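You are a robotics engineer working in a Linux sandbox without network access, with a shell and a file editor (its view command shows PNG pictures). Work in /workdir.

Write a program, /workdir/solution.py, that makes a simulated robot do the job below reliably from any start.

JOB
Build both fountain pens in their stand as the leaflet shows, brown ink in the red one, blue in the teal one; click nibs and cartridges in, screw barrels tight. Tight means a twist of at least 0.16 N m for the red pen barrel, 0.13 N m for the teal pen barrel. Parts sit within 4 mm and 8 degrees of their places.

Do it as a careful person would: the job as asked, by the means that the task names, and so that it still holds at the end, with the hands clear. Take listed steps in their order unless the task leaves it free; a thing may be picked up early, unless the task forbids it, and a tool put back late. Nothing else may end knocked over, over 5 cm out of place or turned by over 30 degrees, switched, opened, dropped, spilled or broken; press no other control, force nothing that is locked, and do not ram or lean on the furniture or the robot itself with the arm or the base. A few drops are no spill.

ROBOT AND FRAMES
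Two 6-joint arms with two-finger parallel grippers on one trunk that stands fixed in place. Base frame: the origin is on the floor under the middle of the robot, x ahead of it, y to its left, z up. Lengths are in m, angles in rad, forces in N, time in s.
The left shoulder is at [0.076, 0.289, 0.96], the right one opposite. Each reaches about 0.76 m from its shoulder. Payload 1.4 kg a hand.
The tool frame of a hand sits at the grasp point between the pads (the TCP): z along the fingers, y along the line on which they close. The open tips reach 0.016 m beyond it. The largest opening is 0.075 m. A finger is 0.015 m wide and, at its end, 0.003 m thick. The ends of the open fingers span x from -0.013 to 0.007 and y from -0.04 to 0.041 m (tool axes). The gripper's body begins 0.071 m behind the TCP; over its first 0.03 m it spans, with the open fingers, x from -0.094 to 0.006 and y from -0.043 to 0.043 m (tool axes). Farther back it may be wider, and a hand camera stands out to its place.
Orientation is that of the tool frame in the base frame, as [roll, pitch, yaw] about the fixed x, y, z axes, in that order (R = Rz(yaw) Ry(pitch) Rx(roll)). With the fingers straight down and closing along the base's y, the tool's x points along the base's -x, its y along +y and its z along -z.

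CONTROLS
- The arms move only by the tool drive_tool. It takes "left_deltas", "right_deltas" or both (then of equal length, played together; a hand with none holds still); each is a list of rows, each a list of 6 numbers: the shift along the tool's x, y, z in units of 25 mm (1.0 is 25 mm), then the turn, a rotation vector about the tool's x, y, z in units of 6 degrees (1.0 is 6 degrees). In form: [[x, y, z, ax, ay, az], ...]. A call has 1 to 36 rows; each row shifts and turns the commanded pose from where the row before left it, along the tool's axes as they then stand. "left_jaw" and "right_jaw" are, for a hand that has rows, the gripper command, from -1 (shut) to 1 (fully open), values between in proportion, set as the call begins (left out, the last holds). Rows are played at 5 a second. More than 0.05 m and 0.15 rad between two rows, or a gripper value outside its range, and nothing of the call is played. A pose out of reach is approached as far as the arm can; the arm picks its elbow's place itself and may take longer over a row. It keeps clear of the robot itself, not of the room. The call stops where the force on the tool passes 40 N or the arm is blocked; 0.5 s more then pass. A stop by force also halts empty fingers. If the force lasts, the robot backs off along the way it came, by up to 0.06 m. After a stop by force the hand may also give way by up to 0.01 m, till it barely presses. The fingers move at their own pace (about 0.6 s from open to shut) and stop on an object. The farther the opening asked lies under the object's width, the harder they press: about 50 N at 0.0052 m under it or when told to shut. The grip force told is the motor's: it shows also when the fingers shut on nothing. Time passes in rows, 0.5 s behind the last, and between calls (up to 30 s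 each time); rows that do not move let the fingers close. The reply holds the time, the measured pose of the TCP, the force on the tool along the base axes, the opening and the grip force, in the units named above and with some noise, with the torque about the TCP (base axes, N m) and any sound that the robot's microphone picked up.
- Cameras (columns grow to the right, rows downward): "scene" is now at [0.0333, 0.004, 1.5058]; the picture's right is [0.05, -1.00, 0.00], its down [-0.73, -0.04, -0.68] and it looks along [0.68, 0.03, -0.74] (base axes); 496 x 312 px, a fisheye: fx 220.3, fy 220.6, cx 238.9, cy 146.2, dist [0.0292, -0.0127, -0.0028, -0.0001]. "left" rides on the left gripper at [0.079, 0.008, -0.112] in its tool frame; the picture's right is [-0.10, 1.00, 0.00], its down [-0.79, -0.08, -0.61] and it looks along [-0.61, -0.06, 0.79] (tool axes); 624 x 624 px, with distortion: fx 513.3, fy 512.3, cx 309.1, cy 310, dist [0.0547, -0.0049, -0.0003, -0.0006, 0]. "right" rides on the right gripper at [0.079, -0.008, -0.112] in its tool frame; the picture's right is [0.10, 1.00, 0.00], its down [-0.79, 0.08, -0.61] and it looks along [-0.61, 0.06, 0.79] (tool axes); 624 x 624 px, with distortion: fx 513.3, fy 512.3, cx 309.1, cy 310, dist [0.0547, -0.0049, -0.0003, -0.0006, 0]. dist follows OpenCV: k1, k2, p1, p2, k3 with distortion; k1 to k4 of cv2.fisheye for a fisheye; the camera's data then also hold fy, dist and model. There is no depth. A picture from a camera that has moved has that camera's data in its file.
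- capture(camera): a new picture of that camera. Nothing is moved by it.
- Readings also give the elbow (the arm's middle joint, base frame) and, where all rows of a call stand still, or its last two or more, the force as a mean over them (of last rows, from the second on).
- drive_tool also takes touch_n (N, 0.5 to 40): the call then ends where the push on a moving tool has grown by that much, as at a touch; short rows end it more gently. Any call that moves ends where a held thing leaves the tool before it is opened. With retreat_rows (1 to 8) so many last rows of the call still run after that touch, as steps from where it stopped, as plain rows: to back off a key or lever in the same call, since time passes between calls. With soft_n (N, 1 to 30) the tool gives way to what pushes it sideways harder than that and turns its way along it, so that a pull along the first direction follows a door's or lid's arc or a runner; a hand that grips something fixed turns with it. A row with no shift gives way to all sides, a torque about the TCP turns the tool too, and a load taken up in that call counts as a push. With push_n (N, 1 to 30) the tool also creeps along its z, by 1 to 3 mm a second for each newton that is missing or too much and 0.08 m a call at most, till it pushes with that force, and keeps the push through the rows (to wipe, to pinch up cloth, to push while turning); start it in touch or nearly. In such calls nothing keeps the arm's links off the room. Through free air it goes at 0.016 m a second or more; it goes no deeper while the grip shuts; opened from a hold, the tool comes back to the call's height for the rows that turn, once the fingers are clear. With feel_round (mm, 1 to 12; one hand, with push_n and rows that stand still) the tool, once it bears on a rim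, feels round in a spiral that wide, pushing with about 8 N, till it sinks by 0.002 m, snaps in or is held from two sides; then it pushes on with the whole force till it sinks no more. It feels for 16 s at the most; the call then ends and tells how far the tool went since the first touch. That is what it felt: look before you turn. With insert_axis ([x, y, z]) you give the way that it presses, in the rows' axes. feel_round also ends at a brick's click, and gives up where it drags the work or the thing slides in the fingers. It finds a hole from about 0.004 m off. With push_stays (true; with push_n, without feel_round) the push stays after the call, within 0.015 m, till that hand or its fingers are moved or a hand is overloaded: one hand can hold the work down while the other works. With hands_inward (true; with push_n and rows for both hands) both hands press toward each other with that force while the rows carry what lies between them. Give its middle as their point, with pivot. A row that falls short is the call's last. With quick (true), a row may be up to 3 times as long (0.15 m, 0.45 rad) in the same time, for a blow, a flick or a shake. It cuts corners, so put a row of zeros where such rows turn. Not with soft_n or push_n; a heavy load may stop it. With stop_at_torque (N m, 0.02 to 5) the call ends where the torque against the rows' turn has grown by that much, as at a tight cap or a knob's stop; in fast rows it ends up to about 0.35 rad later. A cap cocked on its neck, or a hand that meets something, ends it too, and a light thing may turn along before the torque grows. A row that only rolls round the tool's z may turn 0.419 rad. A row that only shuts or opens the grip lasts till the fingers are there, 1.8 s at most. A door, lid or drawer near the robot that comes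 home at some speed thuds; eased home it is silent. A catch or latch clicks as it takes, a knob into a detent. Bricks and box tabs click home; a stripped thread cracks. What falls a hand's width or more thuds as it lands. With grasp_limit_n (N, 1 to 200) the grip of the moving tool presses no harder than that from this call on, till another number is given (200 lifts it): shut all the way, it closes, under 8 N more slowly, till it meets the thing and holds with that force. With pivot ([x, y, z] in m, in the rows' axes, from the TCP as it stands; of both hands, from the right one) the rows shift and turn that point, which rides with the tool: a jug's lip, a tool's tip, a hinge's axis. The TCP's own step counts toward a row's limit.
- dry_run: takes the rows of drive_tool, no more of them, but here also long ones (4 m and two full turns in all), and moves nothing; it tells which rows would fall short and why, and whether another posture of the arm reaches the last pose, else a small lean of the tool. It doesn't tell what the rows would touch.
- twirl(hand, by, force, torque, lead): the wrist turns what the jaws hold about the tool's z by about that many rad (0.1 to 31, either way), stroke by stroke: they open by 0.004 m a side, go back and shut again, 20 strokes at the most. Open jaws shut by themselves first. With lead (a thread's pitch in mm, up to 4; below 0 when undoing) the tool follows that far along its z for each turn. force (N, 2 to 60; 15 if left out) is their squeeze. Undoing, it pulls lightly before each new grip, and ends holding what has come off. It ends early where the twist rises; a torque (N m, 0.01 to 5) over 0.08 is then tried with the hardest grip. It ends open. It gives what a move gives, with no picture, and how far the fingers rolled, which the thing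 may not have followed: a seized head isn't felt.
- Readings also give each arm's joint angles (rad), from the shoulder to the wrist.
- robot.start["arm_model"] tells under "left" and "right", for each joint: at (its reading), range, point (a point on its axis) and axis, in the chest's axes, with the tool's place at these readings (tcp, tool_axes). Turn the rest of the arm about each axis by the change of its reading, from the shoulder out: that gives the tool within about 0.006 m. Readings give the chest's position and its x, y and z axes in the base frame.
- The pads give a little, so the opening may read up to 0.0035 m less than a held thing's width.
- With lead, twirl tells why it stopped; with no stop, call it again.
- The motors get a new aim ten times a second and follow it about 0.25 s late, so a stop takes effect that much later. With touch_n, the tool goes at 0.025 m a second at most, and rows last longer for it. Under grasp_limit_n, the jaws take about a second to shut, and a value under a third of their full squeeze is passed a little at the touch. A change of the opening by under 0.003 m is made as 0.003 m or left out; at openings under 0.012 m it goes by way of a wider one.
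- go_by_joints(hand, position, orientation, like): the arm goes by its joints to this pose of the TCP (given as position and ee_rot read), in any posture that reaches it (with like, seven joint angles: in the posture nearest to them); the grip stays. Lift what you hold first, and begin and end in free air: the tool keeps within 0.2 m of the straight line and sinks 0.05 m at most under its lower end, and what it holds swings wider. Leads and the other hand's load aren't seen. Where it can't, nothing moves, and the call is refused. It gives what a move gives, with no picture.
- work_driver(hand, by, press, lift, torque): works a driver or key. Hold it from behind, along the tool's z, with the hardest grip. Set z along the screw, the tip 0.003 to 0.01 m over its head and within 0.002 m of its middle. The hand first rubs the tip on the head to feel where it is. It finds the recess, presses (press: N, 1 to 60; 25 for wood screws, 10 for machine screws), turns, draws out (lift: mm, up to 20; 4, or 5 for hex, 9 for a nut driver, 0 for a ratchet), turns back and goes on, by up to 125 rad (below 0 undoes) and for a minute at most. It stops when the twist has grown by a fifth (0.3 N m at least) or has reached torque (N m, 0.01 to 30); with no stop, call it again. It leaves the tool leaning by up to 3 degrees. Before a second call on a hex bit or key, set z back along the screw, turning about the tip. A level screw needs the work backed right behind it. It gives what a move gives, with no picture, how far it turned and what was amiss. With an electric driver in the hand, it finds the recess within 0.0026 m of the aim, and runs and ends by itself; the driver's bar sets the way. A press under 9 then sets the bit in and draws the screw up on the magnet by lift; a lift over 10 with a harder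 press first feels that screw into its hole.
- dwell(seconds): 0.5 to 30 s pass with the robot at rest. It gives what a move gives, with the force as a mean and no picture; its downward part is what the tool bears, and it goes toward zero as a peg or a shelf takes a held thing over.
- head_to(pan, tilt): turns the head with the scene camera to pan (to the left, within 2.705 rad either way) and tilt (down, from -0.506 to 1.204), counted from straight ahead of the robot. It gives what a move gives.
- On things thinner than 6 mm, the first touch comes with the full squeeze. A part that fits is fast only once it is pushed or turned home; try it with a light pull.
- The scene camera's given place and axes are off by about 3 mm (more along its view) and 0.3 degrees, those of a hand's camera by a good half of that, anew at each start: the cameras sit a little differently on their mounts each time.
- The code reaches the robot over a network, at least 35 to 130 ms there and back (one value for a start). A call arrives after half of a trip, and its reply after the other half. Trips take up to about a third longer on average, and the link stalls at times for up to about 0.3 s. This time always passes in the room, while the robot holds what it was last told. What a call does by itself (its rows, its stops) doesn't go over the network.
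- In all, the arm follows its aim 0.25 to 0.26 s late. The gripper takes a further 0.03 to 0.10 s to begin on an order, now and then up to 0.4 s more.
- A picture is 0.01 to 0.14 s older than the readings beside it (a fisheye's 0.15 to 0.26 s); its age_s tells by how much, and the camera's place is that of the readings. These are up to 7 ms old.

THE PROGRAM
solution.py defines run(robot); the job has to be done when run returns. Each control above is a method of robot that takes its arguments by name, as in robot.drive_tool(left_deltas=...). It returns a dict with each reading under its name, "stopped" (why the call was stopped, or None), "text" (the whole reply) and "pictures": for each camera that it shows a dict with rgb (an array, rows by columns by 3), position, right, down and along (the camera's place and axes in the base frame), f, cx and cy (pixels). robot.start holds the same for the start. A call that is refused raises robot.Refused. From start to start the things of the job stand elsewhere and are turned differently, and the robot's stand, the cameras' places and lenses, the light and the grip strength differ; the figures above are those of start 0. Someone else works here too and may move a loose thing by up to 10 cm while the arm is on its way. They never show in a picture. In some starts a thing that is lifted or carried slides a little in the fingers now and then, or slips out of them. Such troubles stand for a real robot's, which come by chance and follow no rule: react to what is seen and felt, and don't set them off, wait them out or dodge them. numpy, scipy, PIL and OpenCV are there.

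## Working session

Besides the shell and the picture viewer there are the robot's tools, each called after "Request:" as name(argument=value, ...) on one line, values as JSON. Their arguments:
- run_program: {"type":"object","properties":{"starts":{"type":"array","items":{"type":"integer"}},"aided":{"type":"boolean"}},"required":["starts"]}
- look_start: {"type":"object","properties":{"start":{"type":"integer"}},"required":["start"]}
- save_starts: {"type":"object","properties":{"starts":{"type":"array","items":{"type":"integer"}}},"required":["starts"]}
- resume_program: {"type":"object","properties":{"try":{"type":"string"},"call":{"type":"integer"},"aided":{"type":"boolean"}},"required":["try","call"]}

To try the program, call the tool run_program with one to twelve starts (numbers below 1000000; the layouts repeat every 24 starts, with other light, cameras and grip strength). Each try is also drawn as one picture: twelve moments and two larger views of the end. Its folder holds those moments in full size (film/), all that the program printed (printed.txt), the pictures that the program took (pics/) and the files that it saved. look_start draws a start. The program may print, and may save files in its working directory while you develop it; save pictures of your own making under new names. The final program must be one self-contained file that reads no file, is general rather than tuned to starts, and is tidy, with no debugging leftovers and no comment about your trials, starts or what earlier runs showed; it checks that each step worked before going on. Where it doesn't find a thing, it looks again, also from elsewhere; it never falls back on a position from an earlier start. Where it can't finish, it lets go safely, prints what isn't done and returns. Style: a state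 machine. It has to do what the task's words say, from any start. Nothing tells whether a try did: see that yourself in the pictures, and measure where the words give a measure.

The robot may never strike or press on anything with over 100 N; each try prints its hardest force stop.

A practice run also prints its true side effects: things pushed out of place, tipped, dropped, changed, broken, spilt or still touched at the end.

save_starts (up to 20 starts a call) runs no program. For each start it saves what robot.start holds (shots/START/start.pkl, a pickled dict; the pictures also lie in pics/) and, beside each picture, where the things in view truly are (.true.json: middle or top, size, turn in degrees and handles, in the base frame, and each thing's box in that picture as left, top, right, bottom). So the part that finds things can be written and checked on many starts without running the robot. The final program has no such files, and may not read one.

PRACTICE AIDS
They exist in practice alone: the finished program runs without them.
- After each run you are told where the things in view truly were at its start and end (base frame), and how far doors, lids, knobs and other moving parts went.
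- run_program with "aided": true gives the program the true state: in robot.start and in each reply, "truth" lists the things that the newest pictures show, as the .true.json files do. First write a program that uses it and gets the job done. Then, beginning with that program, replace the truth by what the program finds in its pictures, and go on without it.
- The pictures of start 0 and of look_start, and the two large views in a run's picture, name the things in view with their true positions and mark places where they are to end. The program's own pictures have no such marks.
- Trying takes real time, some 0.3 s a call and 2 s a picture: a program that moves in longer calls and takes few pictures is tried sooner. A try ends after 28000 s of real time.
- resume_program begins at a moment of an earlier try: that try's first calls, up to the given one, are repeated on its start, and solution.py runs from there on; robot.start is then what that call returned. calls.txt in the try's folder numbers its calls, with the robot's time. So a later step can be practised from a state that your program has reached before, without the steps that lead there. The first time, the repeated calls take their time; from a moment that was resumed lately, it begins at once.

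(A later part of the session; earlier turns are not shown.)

```bash
cd /workdir/dev; cat src/d_world.py src/b2_parts.py; cat tr.sh xj.py st.py om.py
```

```text
# ---------------------------------------------------------------------------------------------
# The filter: where the things and the hands truly are
# ---------------------------------------------------------------------------------------------

TABLE = 0.74
JOINT_PLAY = np.array([0.16, 0.12, 0.15, 0.25, 0.25, 0.35]) * DEG


class Thing:
    """A shape at a pose in its parent's frame: another thing, a hand, or the room (None)."""

    def __init__(self, name, shape, colour=None):
        self.name, self.shape, self.colour = name, shape, colour
        self.parent = self.local = self.slot = None
        self.pivot = np.zeros(3)


class ArmErrors:
    """Joint offsets, passing play, sag under gravity, backlash, and how the arm and its camera sit on their mounts."""

    OFFSET, PLAY, SAG, LASH, BASE, MOUNT = (slice(i, i + 6) for i in range(0, 36, 6))
    SIGMA = np.r_[np.array([1.0, 1.2, 1.3, 2.5, 2.5, 2.5]) * DEG, JOINT_PLAY,
                  np.array([0.01, 1.2, 1.5, 3.5, 3.5, 1]) * DEG, np.full(6, 0.2 * DEG),
                  np.array([0.4, 0.8, 0.01]) * DEG, np.array([13, 9, 7]) * MM, np.full(3, 0.2 * DEG), np.full(3, 2.2 * MM)]

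    def __init__(self, hand, mount, slot):
        self.hand, self.mount, self.slot = hand, mount, slot
        self.values, self.base = np.zeros(len(self.SIGMA)), Pose()
        self.q = None
        self.lash = 0.0
        self.gap = 0.075
        self.mount_known = False

    def set(self, values):
        turn, shift = values[self.BASE].reshape(2, 3)
        self.values, self.base = values, Pose().turned(rot_vec(turn), arm_base(self.hand)).shifted(shift)

    def effect(self, q):
        """The matrix that turns the error values into errors of the joint angles."""
        tool, points, axes = arm_chain(self.hand, q)
        lever = np.cross(axes, tool @ [-0.04, 0, -0.1] - points) @ -UP
        side = np.tanh(lever / 0.015)
        side[0] = self.lash
        return np.hstack([np.eye(6), np.eye(6), np.diag(lever), np.diag(side), np.zeros((6, 12))])

    def true_joints(self, q):
        return q + self.effect(q) @ self.values

    def tool(self, q):
        """Where the tool truly is at these joint readings."""
        return self.base @ forward(self.hand, self.true_joints(q))

    def twist(self, q):
        J = jacobian(self.hand, self.true_joints(q), self.base.inv().p)
        out = np.vstack([self.base.R @ J[3:], self.base.R @ J[:3]]) @ self.effect(q)
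        out[:, self.BASE] = twist_about(np.eye(3), self.base @ arm_base(self.hand))
        return out

    def joints_at(self, tool):
        """The true joint angles at which the tool has this pose, or None."""
        return inverse(self.hand, self.base.inv() @ tool)

    def read_joints(self, tool):
        """The joint readings at which the tool truly has this pose, or None."""
        true = self.joints_at(tool)
        if true is None:
            return None
        q = true - self.effect(true) @ self.values
        return true - self.effect(q) @ self.values


def twist_about(R, pivot):
    """Rows of spin, then of speed at the origin, for turns about the pivot and for shifts, along these axes."""
    return np.block([[R, np.zeros((3, 3))], [skew(pivot) @ R, R]])


class Edges:
    """Edge samples: pixel positions, normals, the colours expected on both sides, and derivatives."""

    FIELDS = ("uv", "normal", "inner", "outer", "owner", "motion", "point")

    def __init__(self, **fields):
        self.__dict__.update(fields)

    def where(self, keep):
        return Edges(**{name: getattr(self, name)[keep] for name in self.FIELDS})

    def __len__(self):
        return len(self.uv)


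class World:
    def __init__(self, mounts):
        n = len(ArmErrors.SIGMA)
        self.arms = {hand: ArmErrors(hand, mounts[hand], slice(i * n, (i + 1) * n)) for i, hand in enumerate(HANDS)}
        self.cov = np.diag(np.tile(ArmErrors.SIGMA, 2) ** 2)
        self.things = []
        self.scenery = []
        self.random = np.random.default_rng(0)
        for hand, arm in self.arms.items():
            # In the middle of their reach the fingertips are only some millimetres off.
            tool = Pose(tool_axes(0, 20 * DEG), [0.42, 0.17 * SIDE[hand], 0.87])
            twist = arm.twist(inverse(hand, tool))
            for row in twist[3:] - skew(tool.p) @ twist[:3]:
                self.measure(np.pad(row, (arm.slot.start, len(self.cov) - arm.slot.stop)), 0, 7 * MM)

    # Bookkeeping

    def put(self, thing, parent, local, turn, shift, pivot=0.0):
        """Sets a thing's pose afresh; its doubts are about the parent's axes, at a height on its own axis."""
        if thing.slot is None:
            thing.slot = slice(len(self.cov), len(self.cov) + 6)
            self.cov = np.pad(self.cov, (0, 6))
        if thing not in self.things:
            self.things.append(thing)
        thing.parent, thing.local, thing.pivot = parent, local, pivot * UP
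        self.cov[thing.slot, :] = self.cov[:, thing.slot] = 0
        self.doubt(thing, turn, shift)

    def doubt(self, thing, turn, shift):
        self.cov[thing.slot, thing.slot] += np.diag(np.r_[turn * np.ones(3), shift * np.ones(3)] ** 2 + 1e-12)

    def hand_over(self, thing, parent, pivot=None):
        """Gives a thing another parent, keeping its pose and what is known about it."""
        pose, frame = self.pose(thing), self.pose(parent)
        twist = self.twist(thing) - self.twist(parent)
        if pivot is not None:
            thing.pivot = pivot * UP
        change = np.eye(len(self.cov))
        change[thing.slot] = np.vstack([frame.R.T @ twist[:3],
                                        frame.R.T @ (twist[3:] - skew(pose @ thing.pivot) @ twist[:3])])
        self.cov = change @ self.cov @ change.T + 1e-14 * np.eye(len(self.cov))
        thing.parent, thing.local = parent, frame.inv() @ pose

    def constrain(self, thing, height, direction, value, sigma):
        """Tells the filter where a point of a thing's axis lies along a direction of its parent."""
        point = thing.local.along(height)
        h = np.zeros(len(self.cov))
        h[thing.slot] = np.r_[np.cross(point - thing.local @ thing.pivot, direction), direction]
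        self.measure(h, value - point @ direction, sigma)

    def measure(self, h, surprise, sigma):
        gain = self.cov @ h / (h @ self.cov @ h + sigma ** 2)
        self.cov = self.cov - np.outer(gain, h @ self.cov)
        self.correct(gain * surprise)

    def forget(self, thing):
        if thing in self.things:
            self.things.remove(thing)
        thing.parent = thing.local = None

    def children(self, parent):
        return [thing for thing in self.things if thing.parent is parent]

    def family(self, thing):
        return [thing] + [member for child in self.children(thing) for member in self.family(child)]

    def joints_read(self, hand, q):
        """Takes in new joint readings; the play is drawn anew as the joints travel."""
        arm = self.arms[hand]
        if arm.q is not None:
            travel = q - arm.q
            arm.lash = np.clip(arm.lash - travel[0] / (0.15 * DEG), -1, 1)
            self.shake(hand, np.abs(travel) / (6 * DEG) + norm(travel) / (40 * DEG))
        arm.q = q

    def shake(self, hand, amount):
        arm = self.arms[hand]
        keep = np.exp(-amount * np.ones(6))
        index = arm.slot.start + np.arange(6, 12)
        arm.values[arm.PLAY] *= keep
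        self.cov[index, :] *= keep[:, None]
        self.cov[:, index] *= keep
        self.cov[index, index] += JOINT_PLAY ** 2 * (1 - keep ** 2)

    def correct(self, delta):
        for arm in self.arms.values():
            arm.set(arm.values + delta[arm.slot])
        for thing in self.things:
            d = delta[thing.slot]
            thing.local = thing.local.turned(rot_vec(d[:3]), thing.local @ thing.pivot).shifted(d[3:])

    def snapshot(self):
        return ([arm.values.copy() for arm in self.arms.values()],
                [(thing, thing.local) for thing in self.things], self.cov.copy())

    def restore(self, snapshot):
        values, locals_, cov = snapshot
        self.cov = np.pad(cov, (0, len(self.cov) - len(cov)))
        for arm, value in zip(self.arms.values(), values):
            arm.set(value.copy())
        for thing, local in locals_:
            thing.local = local

    # Poses, and how they change with the filter's values: rows of spin, then speed at the origin

    def tool(self, hand):
        return self.arms[hand].tool(self.arms[hand].q)

    def pose(self, frame):
        if frame is None:
            return Pose()
        if isinstance(frame, str):
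            return self.tool(frame)
        return self.pose(frame.parent) @ frame.local

    def twist(self, frame):
        if frame is None:
            return np.zeros((6, len(self.cov)))
        if isinstance(frame, str):
            arm = self.arms[frame]
            out = np.zeros((6, len(self.cov)))
            out[:, arm.slot] = arm.twist(arm.q)
            return out
        out = self.twist(frame.parent)
        out[:, frame.slot] = twist_about(self.pose(frame.parent).R, self.pose(frame) @ frame.pivot)
        return out

    def eye(self, view):
        """The true pose of a picture's camera."""
        if view.camera == "scene":
            return view.given
        arm = self.arms[view.camera]
        turn, shift = arm.values[arm.MOUNT].reshape(2, 3)
        return self.tool(view.camera) @ Pose(rot_vec(turn), shift) @ arm.mount

    def eye_twist(self, view):
        arm = self.arms[view.camera]
        out, tool = self.twist(view.camera), self.tool(view.camera)
        out[:, arm.slot][:, arm.MOUNT] = twist_about(tool.R, tool.p)
        return out

    def spread(self, frame, other, point):
        """Covariance of a point of one frame against another frame."""
        twist = self.twist(frame) - self.twist(other)
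        J = twist[3:] - skew(point) @ twist[:3]
        return J @ self.cov @ J.T

    # Seeing

    def solids(self, camera, without=None):
        solids = [(thing.shape, self.pose(thing)) for thing in self.things] + self.scenery
        for hand, arm in self.arms.items():
            if hand != without:
                solids += hand_solids(self.tool(hand), arm.gap, with_camera=hand != camera)
        return solids

    def sight_fingers(self, view):
        """Finds a hand camera's shift on its mount from the outline of the open fingers."""
        arm = self.arms[view.camera]
        if arm.mount_known or arm.gap < 0.05:
            return
        sides = np.diff(FINGER_OUTLINE, axis=0)
        points = np.vstack([FINGER_OUTLINE[:-1] + (i + 0.5) / 12 * sides for i in range(12)]) + arm.gap / 2 * EY
        ahead = points + 0.01 * np.tile(sides, (12, 1))
        points, ahead = (arm.mount.inv() @ np.vstack([p, p * [1, -1, 1]]) for p in (points, ahead))
        outward = unit(view.pixels(ahead) - view.pixels(points)) @ [[0, -1], [1, 0]]
        outward[len(outward) // 2:] *= -1
        brightness = np.log(view.image.sum(2) + 30)
        shift = np.zeros(3)
        for reach, step, count in ((2.5, 0.7, 7), (1.2, 0.25, 3), (0.8, 0.1, 3)):
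            grid = np.array(list(itertools.product(range(-count, count + 1), repeat=3)))
            tries = shift + grid * step * MM * [1, 1, 2]
            uv = view.pixels(points - tries[:, None])
            contrast = np.tanh(bilinear(brightness, uv + reach * outward) - bilinear(brightness, uv - reach * outward))
            best = contrast.mean(1).argmax()
            shift = tries[best]
        arm.mount_known = (contrast[best] > 0.08).reshape(2, -1).mean(1).min() > 0.7
        if arm.mount_known:
            for direction, value, sigma in zip(arm.mount.R.T, shift, (0.2, 0.3, 0.5)):
                h = np.zeros(len(self.cov))
                h[arm.slot][arm.MOUNT][3:] = direction
                self.measure(h, value - direction @ arm.values[arm.MOUNT][3:], sigma * MM)

    def edges(self, view, things):
        """The edges of these things that the picture should show."""
        eye, eye_twist = self.eye(view), self.eye_twist(view)
        parts = []
        for thing in things:
            pose = eye.inv() @ self.pose(thing)
            distance = norm(pose @ thing.shape.centre)
            points, tangents = thing.shape.edges(pose.inv().p, 2 * EDGE_REACH * distance / view.focal[0])
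            parts.append((pose @ points, tangents @ pose.R.T, np.full(len(points), self.things.index(thing))))
        points, tangents, owner = (np.concatenate(column) for column in zip(*parts))
        uv = view.pixels(points)
        seen = view.inside(uv, 4) & (points[:, 2] > 0.03)
        points, tangents, owner, uv = points[seen], tangents[seen], owner[seen], uv[seen]
        normal = unit(view.pixels(points + 1e-5 * tangents) - uv) @ [[0, 1], [-1, 0]]
        inner = outer = np.zeros(0, int)
        keep = np.zeros(0, bool)
        if len(uv):
            probes = uv + EDGE_REACH * np.array([-1, 1, -0.12, 0.12, -3, 3])[:, None, None] * normal
            found = cast_all(self.solids(view.camera), eye.p, view.rays(probes) @ eye.R.T)
            depth, colour, index = (a.reshape(6, -1) for a in found)
            own = (index[2:4] == owner) & (np.abs(depth[2:4] - norm(points)) < 2.5 * MM + 0.008 * norm(points))
            first = own[0] & ((depth[0] <= depth[1]) | ~own[1])
            inner, outer = np.where(first, colour[0], colour[1]), np.where(first, colour[1], colour[0])
            normal = np.where(first[:, None], normal, -normal)
            blocked = ((colour == HIDDEN) & (depth < norm(points) + 3 * MM)).any(0)
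            keep = own.any(0) & ~blocked & (inner >= 0) & (inner != outer)
            keep &= (colour[0] == colour[2]) & (colour[1] == colour[3]) & (depth.min(0) > norm(points) - 0.03)
        slope = np.stack([view.pixels(points + 1e-6 * e) - uv for e in np.eye(3)], -1) / 1e-6 @ eye.R.T
        points = eye @ points
        motion = np.concatenate([np.cross(points[:, None], slope), slope], -1)
        edges = Edges(uv=uv, normal=normal, inner=inner, outer=outer, owner=owner, motion=motion, point=points)
        edges = edges.where(keep)
        twists = {i: self.twist(self.things[i]) - eye_twist for i in np.unique(edges.owner)}
        motion = np.zeros((len(edges), 2, len(self.cov)))
        for i, twist in twists.items():
            motion[edges.owner == i] = edges.motion[edges.owner == i] @ twist
        edges.motion = motion
        return edges

    def doubt_in_pixels(self, edges):
        some = edges.motion[::max(1, len(edges) // 20)].reshape(-1, len(self.cov))
        return np.sqrt(((some @ self.cov) * some).sum(1).max())

    def search(self, view, edges):
        """The change of the filter's values, within their doubt, that best lays the edges on their colours."""
        edges = edges.where(slice(None, None, max(1, len(edges) // 160)))
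        root = np.linalg.cholesky(self.cov + 1e-16 * np.eye(len(self.cov)))
        moves, sizes, ways = np.linalg.svd(edges.motion.reshape(-1, len(root)) @ root, full_matrices=False)
< truncated lines 323-349 >
...ay be a little too wide, and shifted, in each picture.
            member = np.eye(len(owners))[group]
            A = np.hstack([H @ root, 0.3 * member, 0.1 * member * edges.normal[:, :1], 0.1 * member * edges.normal[:, 1:]])
            target = shift + H @ delta
            precision = found / (0.45 ** 2 * np.maximum(1, counts[group] / 50))
            miss = shift
            for _ in range(4):
                weight = precision / (1 + (miss / max(0.6, width / 4)) ** 2) ** 2
                normal_matrix = A.T @ (A * weight[:, None]) + np.eye(A.shape[1])
                solution = np.linalg.solve(normal_matrix, A.T @ (weight * target))
                miss = target - A @ solution
            self.correct(root @ solution[:n] - delta)
            delta = root @ solution[:n]
        if normal_matrix is None:
            return self.cov
        return root @ np.linalg.inv(normal_matrix)[:n, :n] @ root.T

    def agreement(self, view, things):
        """For each thing: how many of its edge samples should show, and what share of them does."""
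        edges = self.edges(view, things)
        shift, found = view.find_edges(edges, 2.0) if len(edges) else (np.zeros(0), np.zeros(0, bool))
        good = found & (np.abs(shift) < 1.3)
        result = {}
        for thing in things:
            these = edges.owner == self.things.index(thing)
            result[thing] = (int(these.sum()), float(good[these].mean()) if these.any() else 0.0)
        return result

    def observe(self, view):
        """Fits all things to a hand's picture. Gives, for each that should show, whether it does."""
        before = self.snapshot()
        prior = self.cov
        counts = np.bincount(self.edges(view, self.things).owner, minlength=len(self.things))
        order = sorted(self.things, key=lambda thing: -counts[self.things.index(thing)])
        accepted, seen = [], {}
        for thing in order:
            if counts[self.things.index(thing)] < 8:
                continue
            edges = self.edges(view, [thing])
            if len(edges) < 14:
                continue
            seen[thing] = self.fit(view, thing, edges)
            if seen[thing]:
                accepted.append(thing)
        if accepted:
            delta = self.change_since(before)
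            self.restore(before)
            self.cov = prior
            self.cov = self.refine(view, accepted, delta, (2.5, 2))
        return seen

    def fit(self, view, thing, edges):
        """Fits one thing: first where it is expected, then by a search within its doubt."""
        start = self.snapshot()
        doubt = self.doubt_in_pixels(edges)
        best = (0.0, None)
        for attempt in range(3):
            if attempt == 0 and doubt > 12:
                continue
            delta = self.search(view, edges) if attempt else np.zeros(len(self.cov))
            self.cov = self.refine(view, [thing], delta, (6, 4, 2.5) if doubt > 1.5 else (3, 2))
            count, share = self.agreement(view, [thing])[thing]
            share *= min(1, count / (0.6 * len(edges)))
            if share > best[0]:
                best = (share, self.snapshot())
            self.restore(start)
            if share > 0.72 or doubt < 2:
                break
        thing.share = best[0]
        if best[0] < 0.5:
            return False
        self.restore(best[1])
        return True

    def refit(self, view, thing):
        edges = self.edges(view, [thing])
        return len(edges) >= 14 and self.fit(view, thing, edges)

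    def adopt(self, view, thing, pose, turn, shift):
        """Takes in a thing that was just spotted at about this pose; False if its edges don't bear that out."""
        start = self.snapshot()
        self.put(thing, None, pose, turn, shift, thing.shape.centre[2])
        if self.refit(view, thing):
            return True
        self.forget(thing)
        self.restore(start)
        return False

    def change_since(self, snapshot):
        delta = np.zeros(len(self.cov))
        for arm, value in zip(self.arms.values(), snapshot[0]):
            delta[arm.slot] = arm.values - value
        for thing, local in snapshot[1]:
            delta[thing.slot] = np.r_[vec_of(thing.local.R @ local.R.T), thing.local @ thing.pivot - local @ thing.pivot]
        return delta


def cap_shape(colour):
    return Lathe([(0, 0, colour), (7, 0, colour), (8, 1, colour), (8, 53, colour), (8, 60, GOLD),
                  (7.2, 60, GOLD), (5.9, 58.5, GOLD), (5.9, 15, BLACK), (0, 15, BLACK)])


def nib_shape(colour):
    return Lathe([(0, 0, HIDDEN), (3, 6, HIDDEN), (3.6, 21, HIDDEN), (4.8, 21, BLACK), (5.6, 39, BLACK),
                  (7.8, 39, colour), (7.8, 51.5, colour), (5.3, 51.5, colour), (5.3, 62, GOLD), (4, 62, GOLD),
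                  (4, 50, BROWN), (0, 50, BROWN)])


def cartridge_shape(colour):
    return Lathe([(0, 0, colour), (2.5, 0, colour), (3.5, 2, colour), (3.5, 37, colour), (2.5, 38, colour),
                  (0, 38, colour)])


def barrel_shape(colour):
    return Lathe([(0, 40, BLACK), (6, 40, BLACK), (6, 0, BLACK), (8, 0, colour), (8, 40, colour),
                  (6.7, 68, colour), (6.3, 70.5, GOLD), (4.5, 74, GOLD), (0, 74, GOLD)])


SOCKET_X = {RED: 45 * MM, TEAL: -45 * MM}
STAND = Block((160, 75, 32), GREY, [(45, 16, RED), (45, 8.4, BLACK), (-45, 16, TEAL), (-45, 8.4, BLACK)])
HOLDER = Block((190, 60, 46), WOOD, [])
PEG = Lathe([(0, 0, HIDDEN), (5, 0, HIDDEN), (5, 20, HIDDEN), (0, 20, HIDDEN)])
LEAFLET = Convex([(x * MM, y * MM, z * MM) for y in (-210, 210)
                  for x, z in ((-97, 0), (-97, 4), (54, 265), (97, 0))])


def mirrored(corners, sign):
    return np.array(corners, float) * [MM, sign * MM, MM]


# A finger's pieces lie on the +y side of its pad; the other finger is their mirror image.
FINGER_PIECES = (
    [(7, 0, 16), (7, 2.8, 16), (-5, 0, 16), (-5, 2.8, 16),
     (7.5, 0, -13), (7.5, 8, -13), (-29, 0, -13), (-29, 8, -13)],
    [(7.5, 0, -13), (7.5, 8, -13), (-29, 0, -13), (-29, 8, -13),
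     (8, 3, -42), (8, 20, -42), (-61, 3, -42), (-61, 20, -42)],
    [(8, 3, -42), (8, 20, -42), (-61, 3, -42), (-61, 20, -42), (-94, 4, -53), (-94, 24, -53),
     (8, 4, -68), (8, 28, -68), (-94, 4, -68), (-94, 24, -68)],
)
FINGER_OUTLINE = np.array([(-21.4, 0, -5), (-4.8, 0, 15.2), (6.5, 2.1, 17), (6.5, 7.9, -12.6), (6.5, 16, -32)]) * MM
FINGERS = {sign: [Convex(mirrored(piece, sign)) for piece in FINGER_PIECES] for sign in (1, -1)}
PALM = [Convex(box_corners((-94, 9), (-44, 44), (-88, -62)) * MM),
        Convex(box_corners((-92, -15), (-30, 30), (-200, -88)) * MM)]
CAMERA_BODY = [Convex(box_corners((70, 104), (-22, 22), (-140, -106)) * MM),
               Convex(box_corners((-15, 75), (-14, 14), (-128, -114)) * MM)]


def hand_solids(tool, gap, with_camera=True):
    solids = [(piece, tool @ Pose(p=(0, sign * gap / 2, 0))) for sign in (1, -1) for piece in FINGERS[sign]]
    return solids + [(piece, tool) for piece in PALM + (CAMERA_BODY if with_camera else [])]


def cast_all(solids, eye, rays):
    """Distance, colour and index of the first solid that each ray meets."""
    depth = np.full(len(rays), np.inf)
    colour = np.full(len(rays), UNKNOWN)
    index = np.full(len(rays), -1)
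    for i, (shape, pose) in enumerate(solids):
        centre = pose @ shape.centre - eye
        near = np.flatnonzero(centre @ centre - (rays @ centre) ** 2 < shape.bound ** 2)
        if len(near):
            t, c = shape.cast(pose.inv() @ eye, rays[near] @ pose.R)
            first = t < depth[near]
            near = near[first]
            depth[near], colour[near], index[near] = t[first], c[first], i
    return depth, colour, index


#!/bin/bash
# tr.sh RUN : the trace without looks and routine lines
awk '/^  look|^    |^== (survey|recover|check|let_go)|^The .* is in/{next} /^press/{p=p" "$2; if($0~/snap/)p=p"*"; next} /^stroke/{k=k" "$3":"$4; last=$0; next} {if(p)print "  press"p; p=""; if(k)print "  strokes"k" | "last; k=""; print} END{if(p)print "  press"p; if(k)print "  strokes"k}' /workdir/runs/$1/trace.txt | sed 's/ section//; s/ cpu [0-9]*//; s/ t [0-9]*$//; s/^== //; s/  call / @/; s/cartridge/ink/' | awk '/^(pick|find|insert|press|lay|hold|reach|finish) /{printf "\n%s",$0; next} {printf " ; %s",$0} END{print ""}' | cut -c1-${2:-400}
import pickle,time,traceback
np.set_printoptions(precision=2,suppress=True,linewidth=170)
import builtins
TRACE=[]
def print(*a):
    TRACE.append(' '.join(map(str,a)))
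    with open('trace.txt','a') as f: f.write(TRACE[-1]+'\n')
DONE=[]; LOOSE=[]; STOP=None
class Dev(Job):
    def __init__(s,robot):
        s.robot=robot; s.n=0; s.dump=[]; s.states={}; s.truth={}; s.shim=True; s.t0=time.process_time()
        Job.__init__(s,robot)
        for name in('survey','choose','find','pick','insert','check','press','hold','reach','let_go','lay','recover','finish'):
            def wrap_(f,name=name):
                def g():
                    if name!='choose': print('== %s %s  call %d t %.0f cpu %.0f'%(name,s.part.name if s.part else '',s.calls(),s.rig.reply['t'],time.process_time()-s.t0))
                    if STOP and STOP(s,name): raise KeyboardInterrupt
                    r=f()
                    if name=='survey' and s.shim: s.apply_shim()
                    return r
                return g
            setattr(s,name,wrap_(getattr(s,name)))
    def calls(s): return len([1 for l in s.robot.L if l[0] not in('note','start')])
    def apply_shim(s):
        s.shim=False
        for p in s.bench.parts:
            if p.name in DONE: s.bench.put_in_base(p,0,.1*MM); p.done=p.clicked=p.tight=True
            if p.name in LOOSE: s.bench.put_in_base(p,p.kind.loose,3*MM)
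        for t in s.world.things: print('   ',t.name,s.world.pose(t).p*1000,'%.0f'%(bearing(s.world.pose(t).R[:,2 if t.parent is None and isinstance(t,Part) else 0])/DEG))
    def pack(s):
        w=s.world; b=s.bench; names={id(t):t.name for t in w.things}
        for i,h in enumerate(b.holders):
            names[id(h)]='holder%d'%i
            for c in w.children(h):
                if c.name=='peg': names[id(c)]='peg%d'%i
        P=lambda p:(p.R,p.p)
        return dict(cov=w.cov.copy(),arms={h:(a.values.copy(),a.q,a.lash,a.gap,P(a.mount),a.mount_known) for h,a in w.arms.items()},
            things=[(names[id(t)],t.parent if t.parent is None or isinstance(t.parent,str) else names.get(id(t.parent),t.parent.name),P(t.local),t.pivot,t.slot) for t in w.things],
            slots={p.name:p.slot for p in b.parts},scenery=[P(p) for _,p in w.scenery],part=s.part and s.part.name,call=s.calls(),
            parts={p.name:(p.done,p.clicked,p.troubles,p.holder and b.holders.index(p.holder)) for p in b.parts})
    def tr(s):
        for l in s.robot.L[-6:]:
            for t in l[2].get('truth',[]): s.truth[t['name']]=t
    def tell(s,*names):
        s.tr(); return ' '.join('%s'%(t and (t['centre'],t['yaw'],t['tilt']),) for n in names for t in[s.truth.get(n)])
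    def look(s,h):
        w=s.world; T0=w.tool(h); s.states[s.n+1]=s.pack(); seen=Job.look(s,h); s.states[s.n+1]['pic']=s.robot.pics(); T1=w.tool(h); s.n+=1; v=s.view
        print('  look',s.n,h[0],'d',((T1.p-T0.p)/MM).round(1),' '.join('%s:%d'%(''.join(x[:3] for x in k.name.split()[:2]),100*k.share) for k in seen))
        im=np.clip(v.image[:,:,::-1],0,255).astype(np.uint8).copy(); e=w.edges(v,w.things)
        if len(e):
            sh,f=v.find_edges(e,2.0)
            for u,d,k in zip(e.uv,sh,f): cv2.circle(im,tuple(np.round(u*8).astype(int)),6,(0,255,0) if k and abs(d)<1.3 else (255,0,255),-1,cv2.LINE_AA,3)
        im=im[::-1,::-1].copy(); cv2.putText(im,'%d %s'%(s.n,h),(5,25),0,0.8,(0,255,255),2); cv2.imwrite('o%03d.jpg'%s.n,im)
        s.dump.append((s.n,h,s.calls(),w.eye(v).R,w.eye(v).p,[(k.name,w.pose(k).R,w.pose(k).p,getattr(k,'share',0) if seen.get(k) else 0) for k in w.things],{a:(w.tool(a).R,w.tool(a).p,s.rig.gap(a)) for a in HANDS}))
        return seen
def main(robot):
    job=JOB(robot)
    try: job.run()
    except KeyboardInterrupt: print('stopped')
    except Exception: print(traceback.format_exc())
    finally: builtins.print(job.troubles,'troubles;',TRACE[-1][-300:]); pickle.dump(job.dump,open('dump.pkl','wb')); pickle.dump(job.states,open('states.pkl','wb'))
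JOB=Dev
"""state(run,n) -> world, bench, view, as before look n; truth(run,n)"""
import os,pickle,functools,glob
os.environ['OMP_NUM_THREADS']='1'
from lib import *
import data
np.set_printoptions(precision=2,suppress=True,linewidth=170)
@functools.lru_cache(4)
def _load(run):
    f=f'/workdir/runs/{run}/states.pkl'
    return pickle.load(open(f,'rb')),data.load(run)
def count(run): return sorted(n for n,s in _load(run)[0].items() if 'pic' in s)
def state(run,n):
    S,(L,shots)=_load(run); s=S[n]
    w=World({h:Pose(*a[4]) for h,a in s['arms'].items()}); b=Bench(w); w.cov=s['cov'].copy()
    for h,(v,q,lash,gap,m,k) in s['arms'].items():
        a=w.arms[h]; a.set(v.copy()); a.q=q; a.lash=lash; a.gap=gap; a.mount_known=k
    N={p.name:p for p in b.parts}; N.update(stand=b.stand,holder0=b.holders[0],holder1=b.holders[1],peg0=Thing('peg',PEG),peg1=Thing('peg',PEG))
    for p in b.parts:
        p.slot=s['slots'][p.name]; p.done,p.clicked,p.troubles,i=s['parts'][p.name]; p.holder=None if i is None else b.holders[i]
    for name,parent,loc,piv,slot in s['things']:
        t=N[name]; t.parent=N.get(parent,parent); t.local=Pose(*loc); t.pivot=piv; t.slot=slot; w.things.append(t)
    w.scenery=[(LEAFLET,Pose(*p)) for p in s['scenery']]
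    b.N=N; b.part=N.get(s['part']); b.call=s['call']
    if 'pic' not in s: return w,b,None
    sh=shots[s['pic']]; v=View(sh['cam'],data.rgb(sh)); b.shot=sh
    sc=[x for x in shots[:s['pic']] if x['cam']=='scene']; b.overview=View('scene',data.rgb(sc[-1]))
    return w,b,v
TN={'cap':'desk pen cap','nib section':'nib section','cartridge':'ink cartridge','barrel':'pen barrel'}
def truth(run,n,name):
    """latest truth of a part or 'pen stand' at look n: centre, yaw, tilt, age in pictures"""
    S,(L,shots)=_load(run); i=S[n]['pic']
    c,_,k=name.partition(' '); name=c+' '+TN[k] if k in TN else name
    for j in range(i,-1,-1):
        for t in shots[j]['truth'] or []:
            if t['name']==name: return np.array(t['centre']),t['yaw'],t['tilt'],i-j
def overlay(w,v,label=''):
    im=np.clip(v.image[:,:,::-1],0,255).astype(np.uint8).copy(); e=w.edges(v,w.things)
    if len(e):
        sh,f=v.find_edges(e,2.0)
        for u,d,k in zip(e.uv,sh,f): cv2.circle(im,tuple(np.round(u*8).astype(int)),6,(0,255,0) if k and abs(d)<1.3 else (255,0,255),-1,cv2.LINE_AA,3)
    im=im[::-1,::-1].copy(); cv2.putText(im,label,(5,25),0,0.8,(0,255,255),2); return im
import sys,glob,cv2
from mont import mont
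# om.py cols scale RUN:n,n,n RUN:n ...
cols=int(sys.argv[1]); sc=float(sys.argv[2]); ims=[]
for a in sys.argv[3:]:
    r,ns=a.split(':'); run=glob.glob(f'/workdir/runs/{r}')[0]
    ims+=[cv2.imread(f'{run}/o{int(n):03d}.jpg') for n in ns.split(',')]
mont(ims,cols,sc)
```

```bash
cd /workdir/dev; ls ../runs | tail -20
```

```text
016_start11
016_start2
016_start3
016_start4
016_start5
016_start6
016_start7
016_start8
016_start9
017_start21
018_start0
019_start21
020_start0
020_start14
020_start2
020_start21
021_start0
021_start14
021_start2
021_start21
```

```bash
cd /workdir/dev; for r in 021_start0 021_start14 021_start21; do echo "#### $r"; grep -n "insert brown cartridge" -A42 ../runs/$r/trace.txt | head -44 | cut -c1-150; done
```

```text
#### 021_start0
126:== insert brown cartridge  call 236 t 424 cpu 29
127-  look 71 l d [-0.4  0.8 -1.8] sta:100 rednib:64 hol:87 redcap:93 brocar:65 teacap:90 teanib:85
128-  look 72 r d [-1.1 -1.3 -0.2] redbar:89 sta:96 teanib:20 rednib:74 redcap:97 hol:100 brocar:85 teacap:58
129-  look 73 l d [-0.   0.4  0.8] sta:100 rednib:66 hol:81 redcap:85 teanib:95 brocar:61 teacap:83
130-  look 74 r d [-0.7 -0.5  0.4] redbar:88 sta:96 teanib:20 rednib:67 redcap:94 hol:100 brocar:81 teacap:46
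131-  look 75 l d [-0.1  0.4 -0.5] sta:100 rednib:76 redcap:62 hol:87 brocar:70 teacap:68 teanib:100
132-  look 76 r d [-0.7 -0.5  0.2] redbar:89 sta:96 teanib:15 redcap:96 rednib:81 hol:100 brocar:95 teacap:46
133-  look 77 r d [-0.9 -0.7  0.1] redbar:85 sta:95 teanib:18 redcap:12 rednib:6 hol:100 brocar:93
134-lowered [-5.   -3.87 10.07]
135-  look 78 l d [-0.6  0.8 -2.6] sta:100 rednib:30 redcap:66 hol:84 brocar:50 teanib:100 teacap:82
136-  look 79 r d [-0.8 -0.7  0.1] redbar:89 sta:96 teanib:19 redcap:36 rednib:48 hol:100 brocar:70
137-  look 80 r d [-0.9 -0.6  0.3] redbar:86 sta:96 teanib:26 redcap:8 rednib:6 hol:100 brocar:86
138-lowered [-1.75 -5.35 10.28]
139-  look 81 l d [-0.2 -0.2  0.4] sta:100 rednib:27 hol:87 redcap:66 brocar:59 teacap:83 teanib:86
140-  look 82 r d [-0.8 -0.6  0.1] redbar:88 sta:96 teanib:15 rednib:45 redcap:35 hol:100 brocar:89
141-  look 83 r d [-0.9 -0.6  0.4] redbar:86 sta:95 teanib:15 redcap:29 rednib:17 hol:100 brocar:93
142-lowered [-3.86 -1.2  10.55]
143-  look 84 l d [-0.2 -0.   1.1] sta:98 rednib:10 redcap:59 hol:90 brocar:63 teacap:81 teanib:95
144-  look 85 r d [-0.9 -0.7  0.2] redbar:89 sta:96 teanib:22 rednib:16 redcap:40 hol:100 brocar:80
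145-  look 86 r d [-1.  -0.7  0.4] redbar:89 sta:95 teanib:21 rednib:13 redcap:18 hol:100 brocar:86
146-lowered [-2.18 -1.98 10.78]
147-  look 87 l d [-0.1 -0.2  0.7] sta:100 rednib:11 hol:85 redcap:64 brocar:52 teanib:95 teacap:82
148-  look 88 r d [-1.1 -0.8  0.2] redbar:89 sta:98 teanib:17 rednib:0 redcap:15 hol:100 brocar:95
149-  look 89 r d [-1.2 -0.7  0.4] redbar:88 sta:95 teanib:9 rednib:18 redcap:21 hol:100 brocar:93
150-lowered [-1.74 -1.88 10.59]
151-  look 90 l d [ 0.2 -0.1  0.7] sta:98 rednib:3 redcap:0 hol:87 teanib:81 teacap:76 brocar:62
152-  look 91 r d [-0.9 -0.8  0.3] redbar:88 sta:98 teanib:15 rednib:10 redcap:34 brocar:85 hol:100
153-  look 92 r d [-0.9 -0.7  0.5] redbar:91 sta:98 teanib:14 rednib:15 redcap:28 hol:100 brocar:86
154-lowered [-0.72 -2.34 10.73]
155-brown cartridge: it does not find its way in
156-== recover brown cartridge  call 286 t 487 cpu 36
157-== survey brown cartridge  call 291 t 495 cpu 36
158:== insert brown cartridge  call 296 t 512 cpu 37
159-  look 93 l d [ 1.  -0.2  0.1] rednib:28 brocar:77 sta:61
160-  look 94 r d [-0.8 -1.4  1.7] redbar:94 teanib:71 sta:97 hol:100 teacap:62 rednib:14 redcap:31 blucar:94 brocar:81
161-brown cartridge: the red nib section is not where it was
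162-== recover brown cartridge  call 301 t 532 cpu 38
163-== survey brown cartridge  call 306 t 540 cpu 38
164:== insert brown cartridge  call 311 t 559 cpu 39
165-  look 95 l d [ 0.9 -0.5 -0.3] rednib:26 brocar:74 sta:61 redcap:21
166-  look 96 r d [-0.4 -0.5  0.7] redbar:92 sta:92 teanib:47 hol:100 rednib:34 teacap:68 redcap:4 blucar:94 brocar:68
167-brown cartridge: the red nib section is not where it was
168-== recover brown cartridge  call 316 t 579 cpu 40
169-== survey brown cartridge  call 321 t 587 cpu 40
#### 021_start14
145:== insert brown cartridge  call 271 t 479 cpu 39
146-  look 83 l d [-0.3  0.2 -0.6] sta:100 rednib:67 teanib:80 teabar:94 brocar:50 redcap:66 teacap:87 hol:100
147-  look 84 r d [ 1.  -1.1  0.3] sta:97 redbar:96 rednib:67 teanib:60 teacap:96 hol:100 redcap:83 brocar:85 blucar:95
148-  look 85 l d [-0.4  0.8  1.6] sta:100 rednib:69 teanib:74 teabar:89 brocar:56 redcap:67 teacap:82 hol:100
149-  look 86 r d [ 1.1 -1.1 -1.1] sta:98 redbar:90 rednib:81 teanib:60 teacap:100 hol:100 redcap:91 brocar:66 blucar:100
150-  look 87 l d [0.  0.4 0.6] sta:74 rednib:78 teabar:78 teanib:75 teacap:79 redcap:68 brocar:50 hol:100
151-  look 88 r d [ 1.1 -1.  -1.3] sta:100 redbar:96 rednib:68 teanib:50 teacap:95 hol:100 redcap:91 brocar:80 blucar:100
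152-  look 89 r d [ 0.9 -1.3 -1.2] sta:97 redbar:90 teanib:65 rednib:48 hol:100 teacap:95 redcap:91 blucar:100 brocar:100
153-lowered [ 2.36 -0.84  9.6 ]
154-  look 90 l d [0.8 0.4 0.3] sta:99 rednib:8 teabar:65 teanib:72 redcap:3 teacap:77 hol:22 brocar:53
155-  look 91 r d [ 1.2 -1.3 -1.1] sta:97 redbar:90 rednib:21 teanib:71 teacap:100 hol:100 redcap:8 blucar:100 brocar:87
156-  look 92 r d [ 1.1 -1.2 -0.9] sta:97 redbar:86 rednib:50 teanib:66 teacap:100 hol:100 redcap:73 blucar:100 brocar:92
157-lowered [ 1.54 -2.76 10.19]
158-  look 93 l d [-0.1  0.1 -1.5] sta:97 rednib:58 teabar:62 teanib:72 redcap:32 teacap:66 hol:18 brocar:60
159-  look 94 r d [ 1.  -1.1 -1.3] sta:98 redbar:88 rednib:51 teanib:70 teacap:95 hol:100 redcap:65 blucar:100 brocar:86
160-  look 95 r d [ 0.9 -1.1 -1.2] sta:98 redbar:88 rednib:53 teanib:77 hol:100 redcap:56 teacap:100 blucar:100 brocar:81
161-lowered [ 0.75 -3.22 10.05]
162-  look 96 l d [-0.6 -0.3 -0.9] sta:100 rednib:5 teabar:72 teanib:68 redcap:0 teacap:71 hol:100 brocar:60
163-  look 97 r d [ 0.8 -1.  -1.3] sta:97 redbar:88 rednib:29 teanib:76 teacap:100 hol:100 redcap:17 blucar:100 brocar:75
164-  look 98 r d [ 0.9 -1.  -1.3] sta:97 redbar:88 rednib:25 teanib:76 hol:100 redcap:65 teacap:100 blucar:100 brocar:91
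165-lowered [ 2.82 -0.64 10.03]
166-  look 99 l d [ 0.1  0.9 -1.1] sta:97 rednib:15 teabar:64 teanib:75 redcap:2 teacap:75 hol:14 brocar:56
167-  look 100 r d [ 1.  -1.1 -1.4] sta:97 redbar:90 rednib:48 teanib:73 hol:100 redcap:30 teacap:95 blucar:100 brocar:85
168-  look 101 r d [ 0.9 -1.  -1.3] sta:97 redbar:88 rednib:40 teanib:65 hol:100 redcap:91 teacap:95 blucar:100
169-lowered [ 2.64 -0.4   9.34]
170-  look 102 l d [-0.3 -0.2 -0.9] sta:98 rednib:8 teabar:86 teanib:77 redcap:5 teacap:69 hol:96 brocar:70
171-  look 103 r d [ 1.1 -1.1 -1.4] sta:97 redbar:88 rednib:38 teanib:80 hol:100 redcap:21 teacap:95 blucar:100 brocar:87
172-  look 104 r d [ 1.  -1.1 -1.3] sta:97 redbar:86 rednib:42 teanib:80 hol:100 redcap:86 teacap:95 blucar:100
173-lowered [ 2.33 -1.2   9.22]
174-brown cartridge: it does not find its way in
175-== recover brown cartridge  call 323 t 548 cpu 51
176-== survey brown cartridge  call 328 t 555 cpu 51
177:== insert brown cartridge  call 333 t 572 cpu 51
178-  look 105 l d [-1.5  0.4  1.2] sta:86 rednib:0 teanib:66 teabar:88 brocar:58 redcap:3 hol:96 teacap:88
179-  look 106 r d [ 1.5 -1.9 -0.3] sta:98 redbar:90 rednib:26 hol:92 teanib:86 teacap:100 brocar:68 blucar:100 redcap:11
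180-brown cartridge: the red nib section is not where it was
181-== recover brown cartridge  call 338 t 596 cpu 58
182-== survey brown cartridge  call 341 t 600 cpu 58
183:== insert brown cartridge  call 346 t 617 cpu 59
184-  look 107 l d [-1.6  0.3  1.4] sta:87 rednib:0 teabar:92 teanib:73 teacap:82 brocar:68 redcap:0 hol:100
185-  look 108 r d [ 1.2 -2.  -0. ] sta:100 redbar:88 rednib:33 hol:92 teanib:90 teacap:100 brocar:68 blucar:100 redcap:33
186-brown cartridge: the red nib section is not where it was
187-== recover brown cartridge  call 351 t 643 cpu 68
188-== survey brown cartridge  call 354 t 647 cpu 68
#### 021_start21
156:== insert brown cartridge  call 276 t 483 cpu 55
157-  look 72 l d [-1.3  1.2  0.1] sta:100 rednib:74 teabar:81 teanib:90 teacap:87 brocar:84 redcap:65 hol:78
158-  look 73 r d [-1.8 -0.1  0.9] sta:100 redbar:90 teacap:79 teanib:62 rednib:78 hol:100 redcap:95 blucar:100 brocar:72
159-  look 74 l d [-0.8  0.7  1.5] sta:85 rednib:71 teabar:83 teanib:84 teacap:94 brocar:63 redcap:62 hol:100
160-  look 75 r d [-0.7 -0.9  0.2] sta:100 redbar:92 teacap:83 teanib:65 rednib:89 hol:100 blucar:100 redcap:90 brocar:78
161-  look 76 l d [-1.5  1.  -1.5] sta:86 rednib:70 teabar:90 teanib:90 teacap:100 redcap:55 brocar:69 hol:100
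162-  look 77 r d [-0.6 -1.  -0.1] sta:100 redbar:90 teacap:81 teanib:68 hol:100 rednib:87 blucar:100 redcap:85 brocar:85
163-  look 78 r d [-0.9 -0.7 -0.2] sta:100 redbar:90 teacap:79 teanib:71 rednib:26 hol:100 redcap:52 blucar:100 brocar:100
164-lowered [-0.84 -0.51  8.74]
165-  look 79 l d [-0.1  0.5  1.8] sta:87 rednib:5 teabar:88 teacap:94 teanib:80 redcap:3 brocar:65 hol:100
166-  look 80 r d [-0.8 -1.  -0.2] sta:100 redbar:90 teacap:81 teanib:71 rednib:17 hol:100 redcap:47 blucar:100 brocar:93
167-  look 81 r d [-0.7 -1.1 -0.1] sta:100 redbar:88 teacap:88 teanib:57 rednib:22 hol:100 redcap:23 blucar:100
168-lowered [-3.34 -3.17  7.83]
169-  look 82 l d [-0.8  1.6 -1. ] sta:83 rednib:8 teabar:88 teacap:91 teanib:86 redcap:0 brocar:69 hol:100
170-  look 83 r d [-0.7 -1.2 -0.2] sta:100 redbar:88 teacap:81 teanib:58 rednib:10 hol:100 blucar:100 redcap:25 brocar:88
171-  look 84 r d [-0.6 -0.8 -0.1] sta:100 redbar:86 teacap:79 teanib:64 rednib:21 hol:100 blucar:100 redcap:20
172-lowered [-2.44 -4.25  9.08]
173-  look 85 l d [-1.   1.  -0.4] sta:86 rednib:17 teabar:93 teanib:82 teacap:95 redcap:48 brocar:77 hol:100
174-  look 86 r d [-0.4 -1.  -0.2] sta:100 redbar:88 teacap:81 teanib:64 rednib:24 hol:100 blucar:100 redcap:35 brocar:83
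175-  look 87 r d [-0.5 -0.9 -0.3] sta:100 redbar:92 teacap:80 teanib:61 rednib:28 hol:100 blucar:100 redcap:42 brocar:100
176-lowered [-0.68 -2.42  8.73]
177-  look 88 l d [-0.4  0.3 -0.3] sta:85 rednib:28 teabar:91 teacap:95 teanib:76 redcap:51 brocar:64 hol:100
178-  look 89 r d [-0.7 -0.8 -0.1] sta:100 redbar:90 teacap:85 teanib:67 rednib:31 hol:100 redcap:52 blucar:100 brocar:72
179-  look 90 r d [-0.8 -0.9 -0.1] sta:100 redbar:88 teacap:85 teanib:61 rednib:18 hol:100 redcap:28 blucar:100 brocar:90
180-lowered [-1.99 -3.27  9.95]
181-  look 91 l d [-0.9  0.3 -0.6] sta:88 rednib:19 teabar:93 teanib:77 teacap:100 redcap:48 hol:100 brocar:60
182-  look 92 r d [-0.7 -0.8 -0.2] sta:100 redbar:92 teacap:80 teanib:67 rednib:44 hol:100 redcap:52 blucar:100 brocar:76
183-  look 93 r d [-0.6 -0.9  0. ] sta:100 redbar:86 teacap:80 teanib:75 rednib:13 hol:100 redcap:9 blucar:100 brocar:72
184-lowered [-4.96 -2.19  9.9 ]
185-brown cartridge: it does not find its way in
186-== recover brown cartridge  call 332 t 548 cpu 63
187-== survey brown cartridge  call 337 t 556 cpu 63
188:== insert brown cartridge  call 342 t 573 cpu 64
189-  look 94 l d [-1.2  0.7  1.5] sta:85 rednib:8 teabar:91 teanib:47 teacap:91 redcap:0 brocar:60 hol:100
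190-  look 95 r d [-1.7 -0.1  0.4] sta:92 teanib:46 teacap:90 redbar:92 rednib:17 hol:100 redcap:0 blucar:100 brocar:56
191-brown cartridge: the red nib section is not where it was
192-== recover brown cartridge  call 347 t 591 cpu 65
193-== survey brown cartridge  call 352 t 598 cpu 65
194:== insert brown cartridge  call 358 t 616 cpu 66
195-  look 96 l d [-1.4 -0.1  0.6] sta:86 redbar:86 rednib:4 teanib:21 brocar:81 hol:100 redcap:13
196-  look 97 r d [-1.8 -0.9 -0.2] redbar:94 sta:72 teanib:35 teacap:100 hol:96 rednib:3 redcap:0 brocar:93 blucar:94
197-brown cartridge: the red nib section is not where it was
198-== recover brown cartridge  call 363 t 634 cpu 67
199-== survey brown cartridge  call 368 t 642 cpu 67
```

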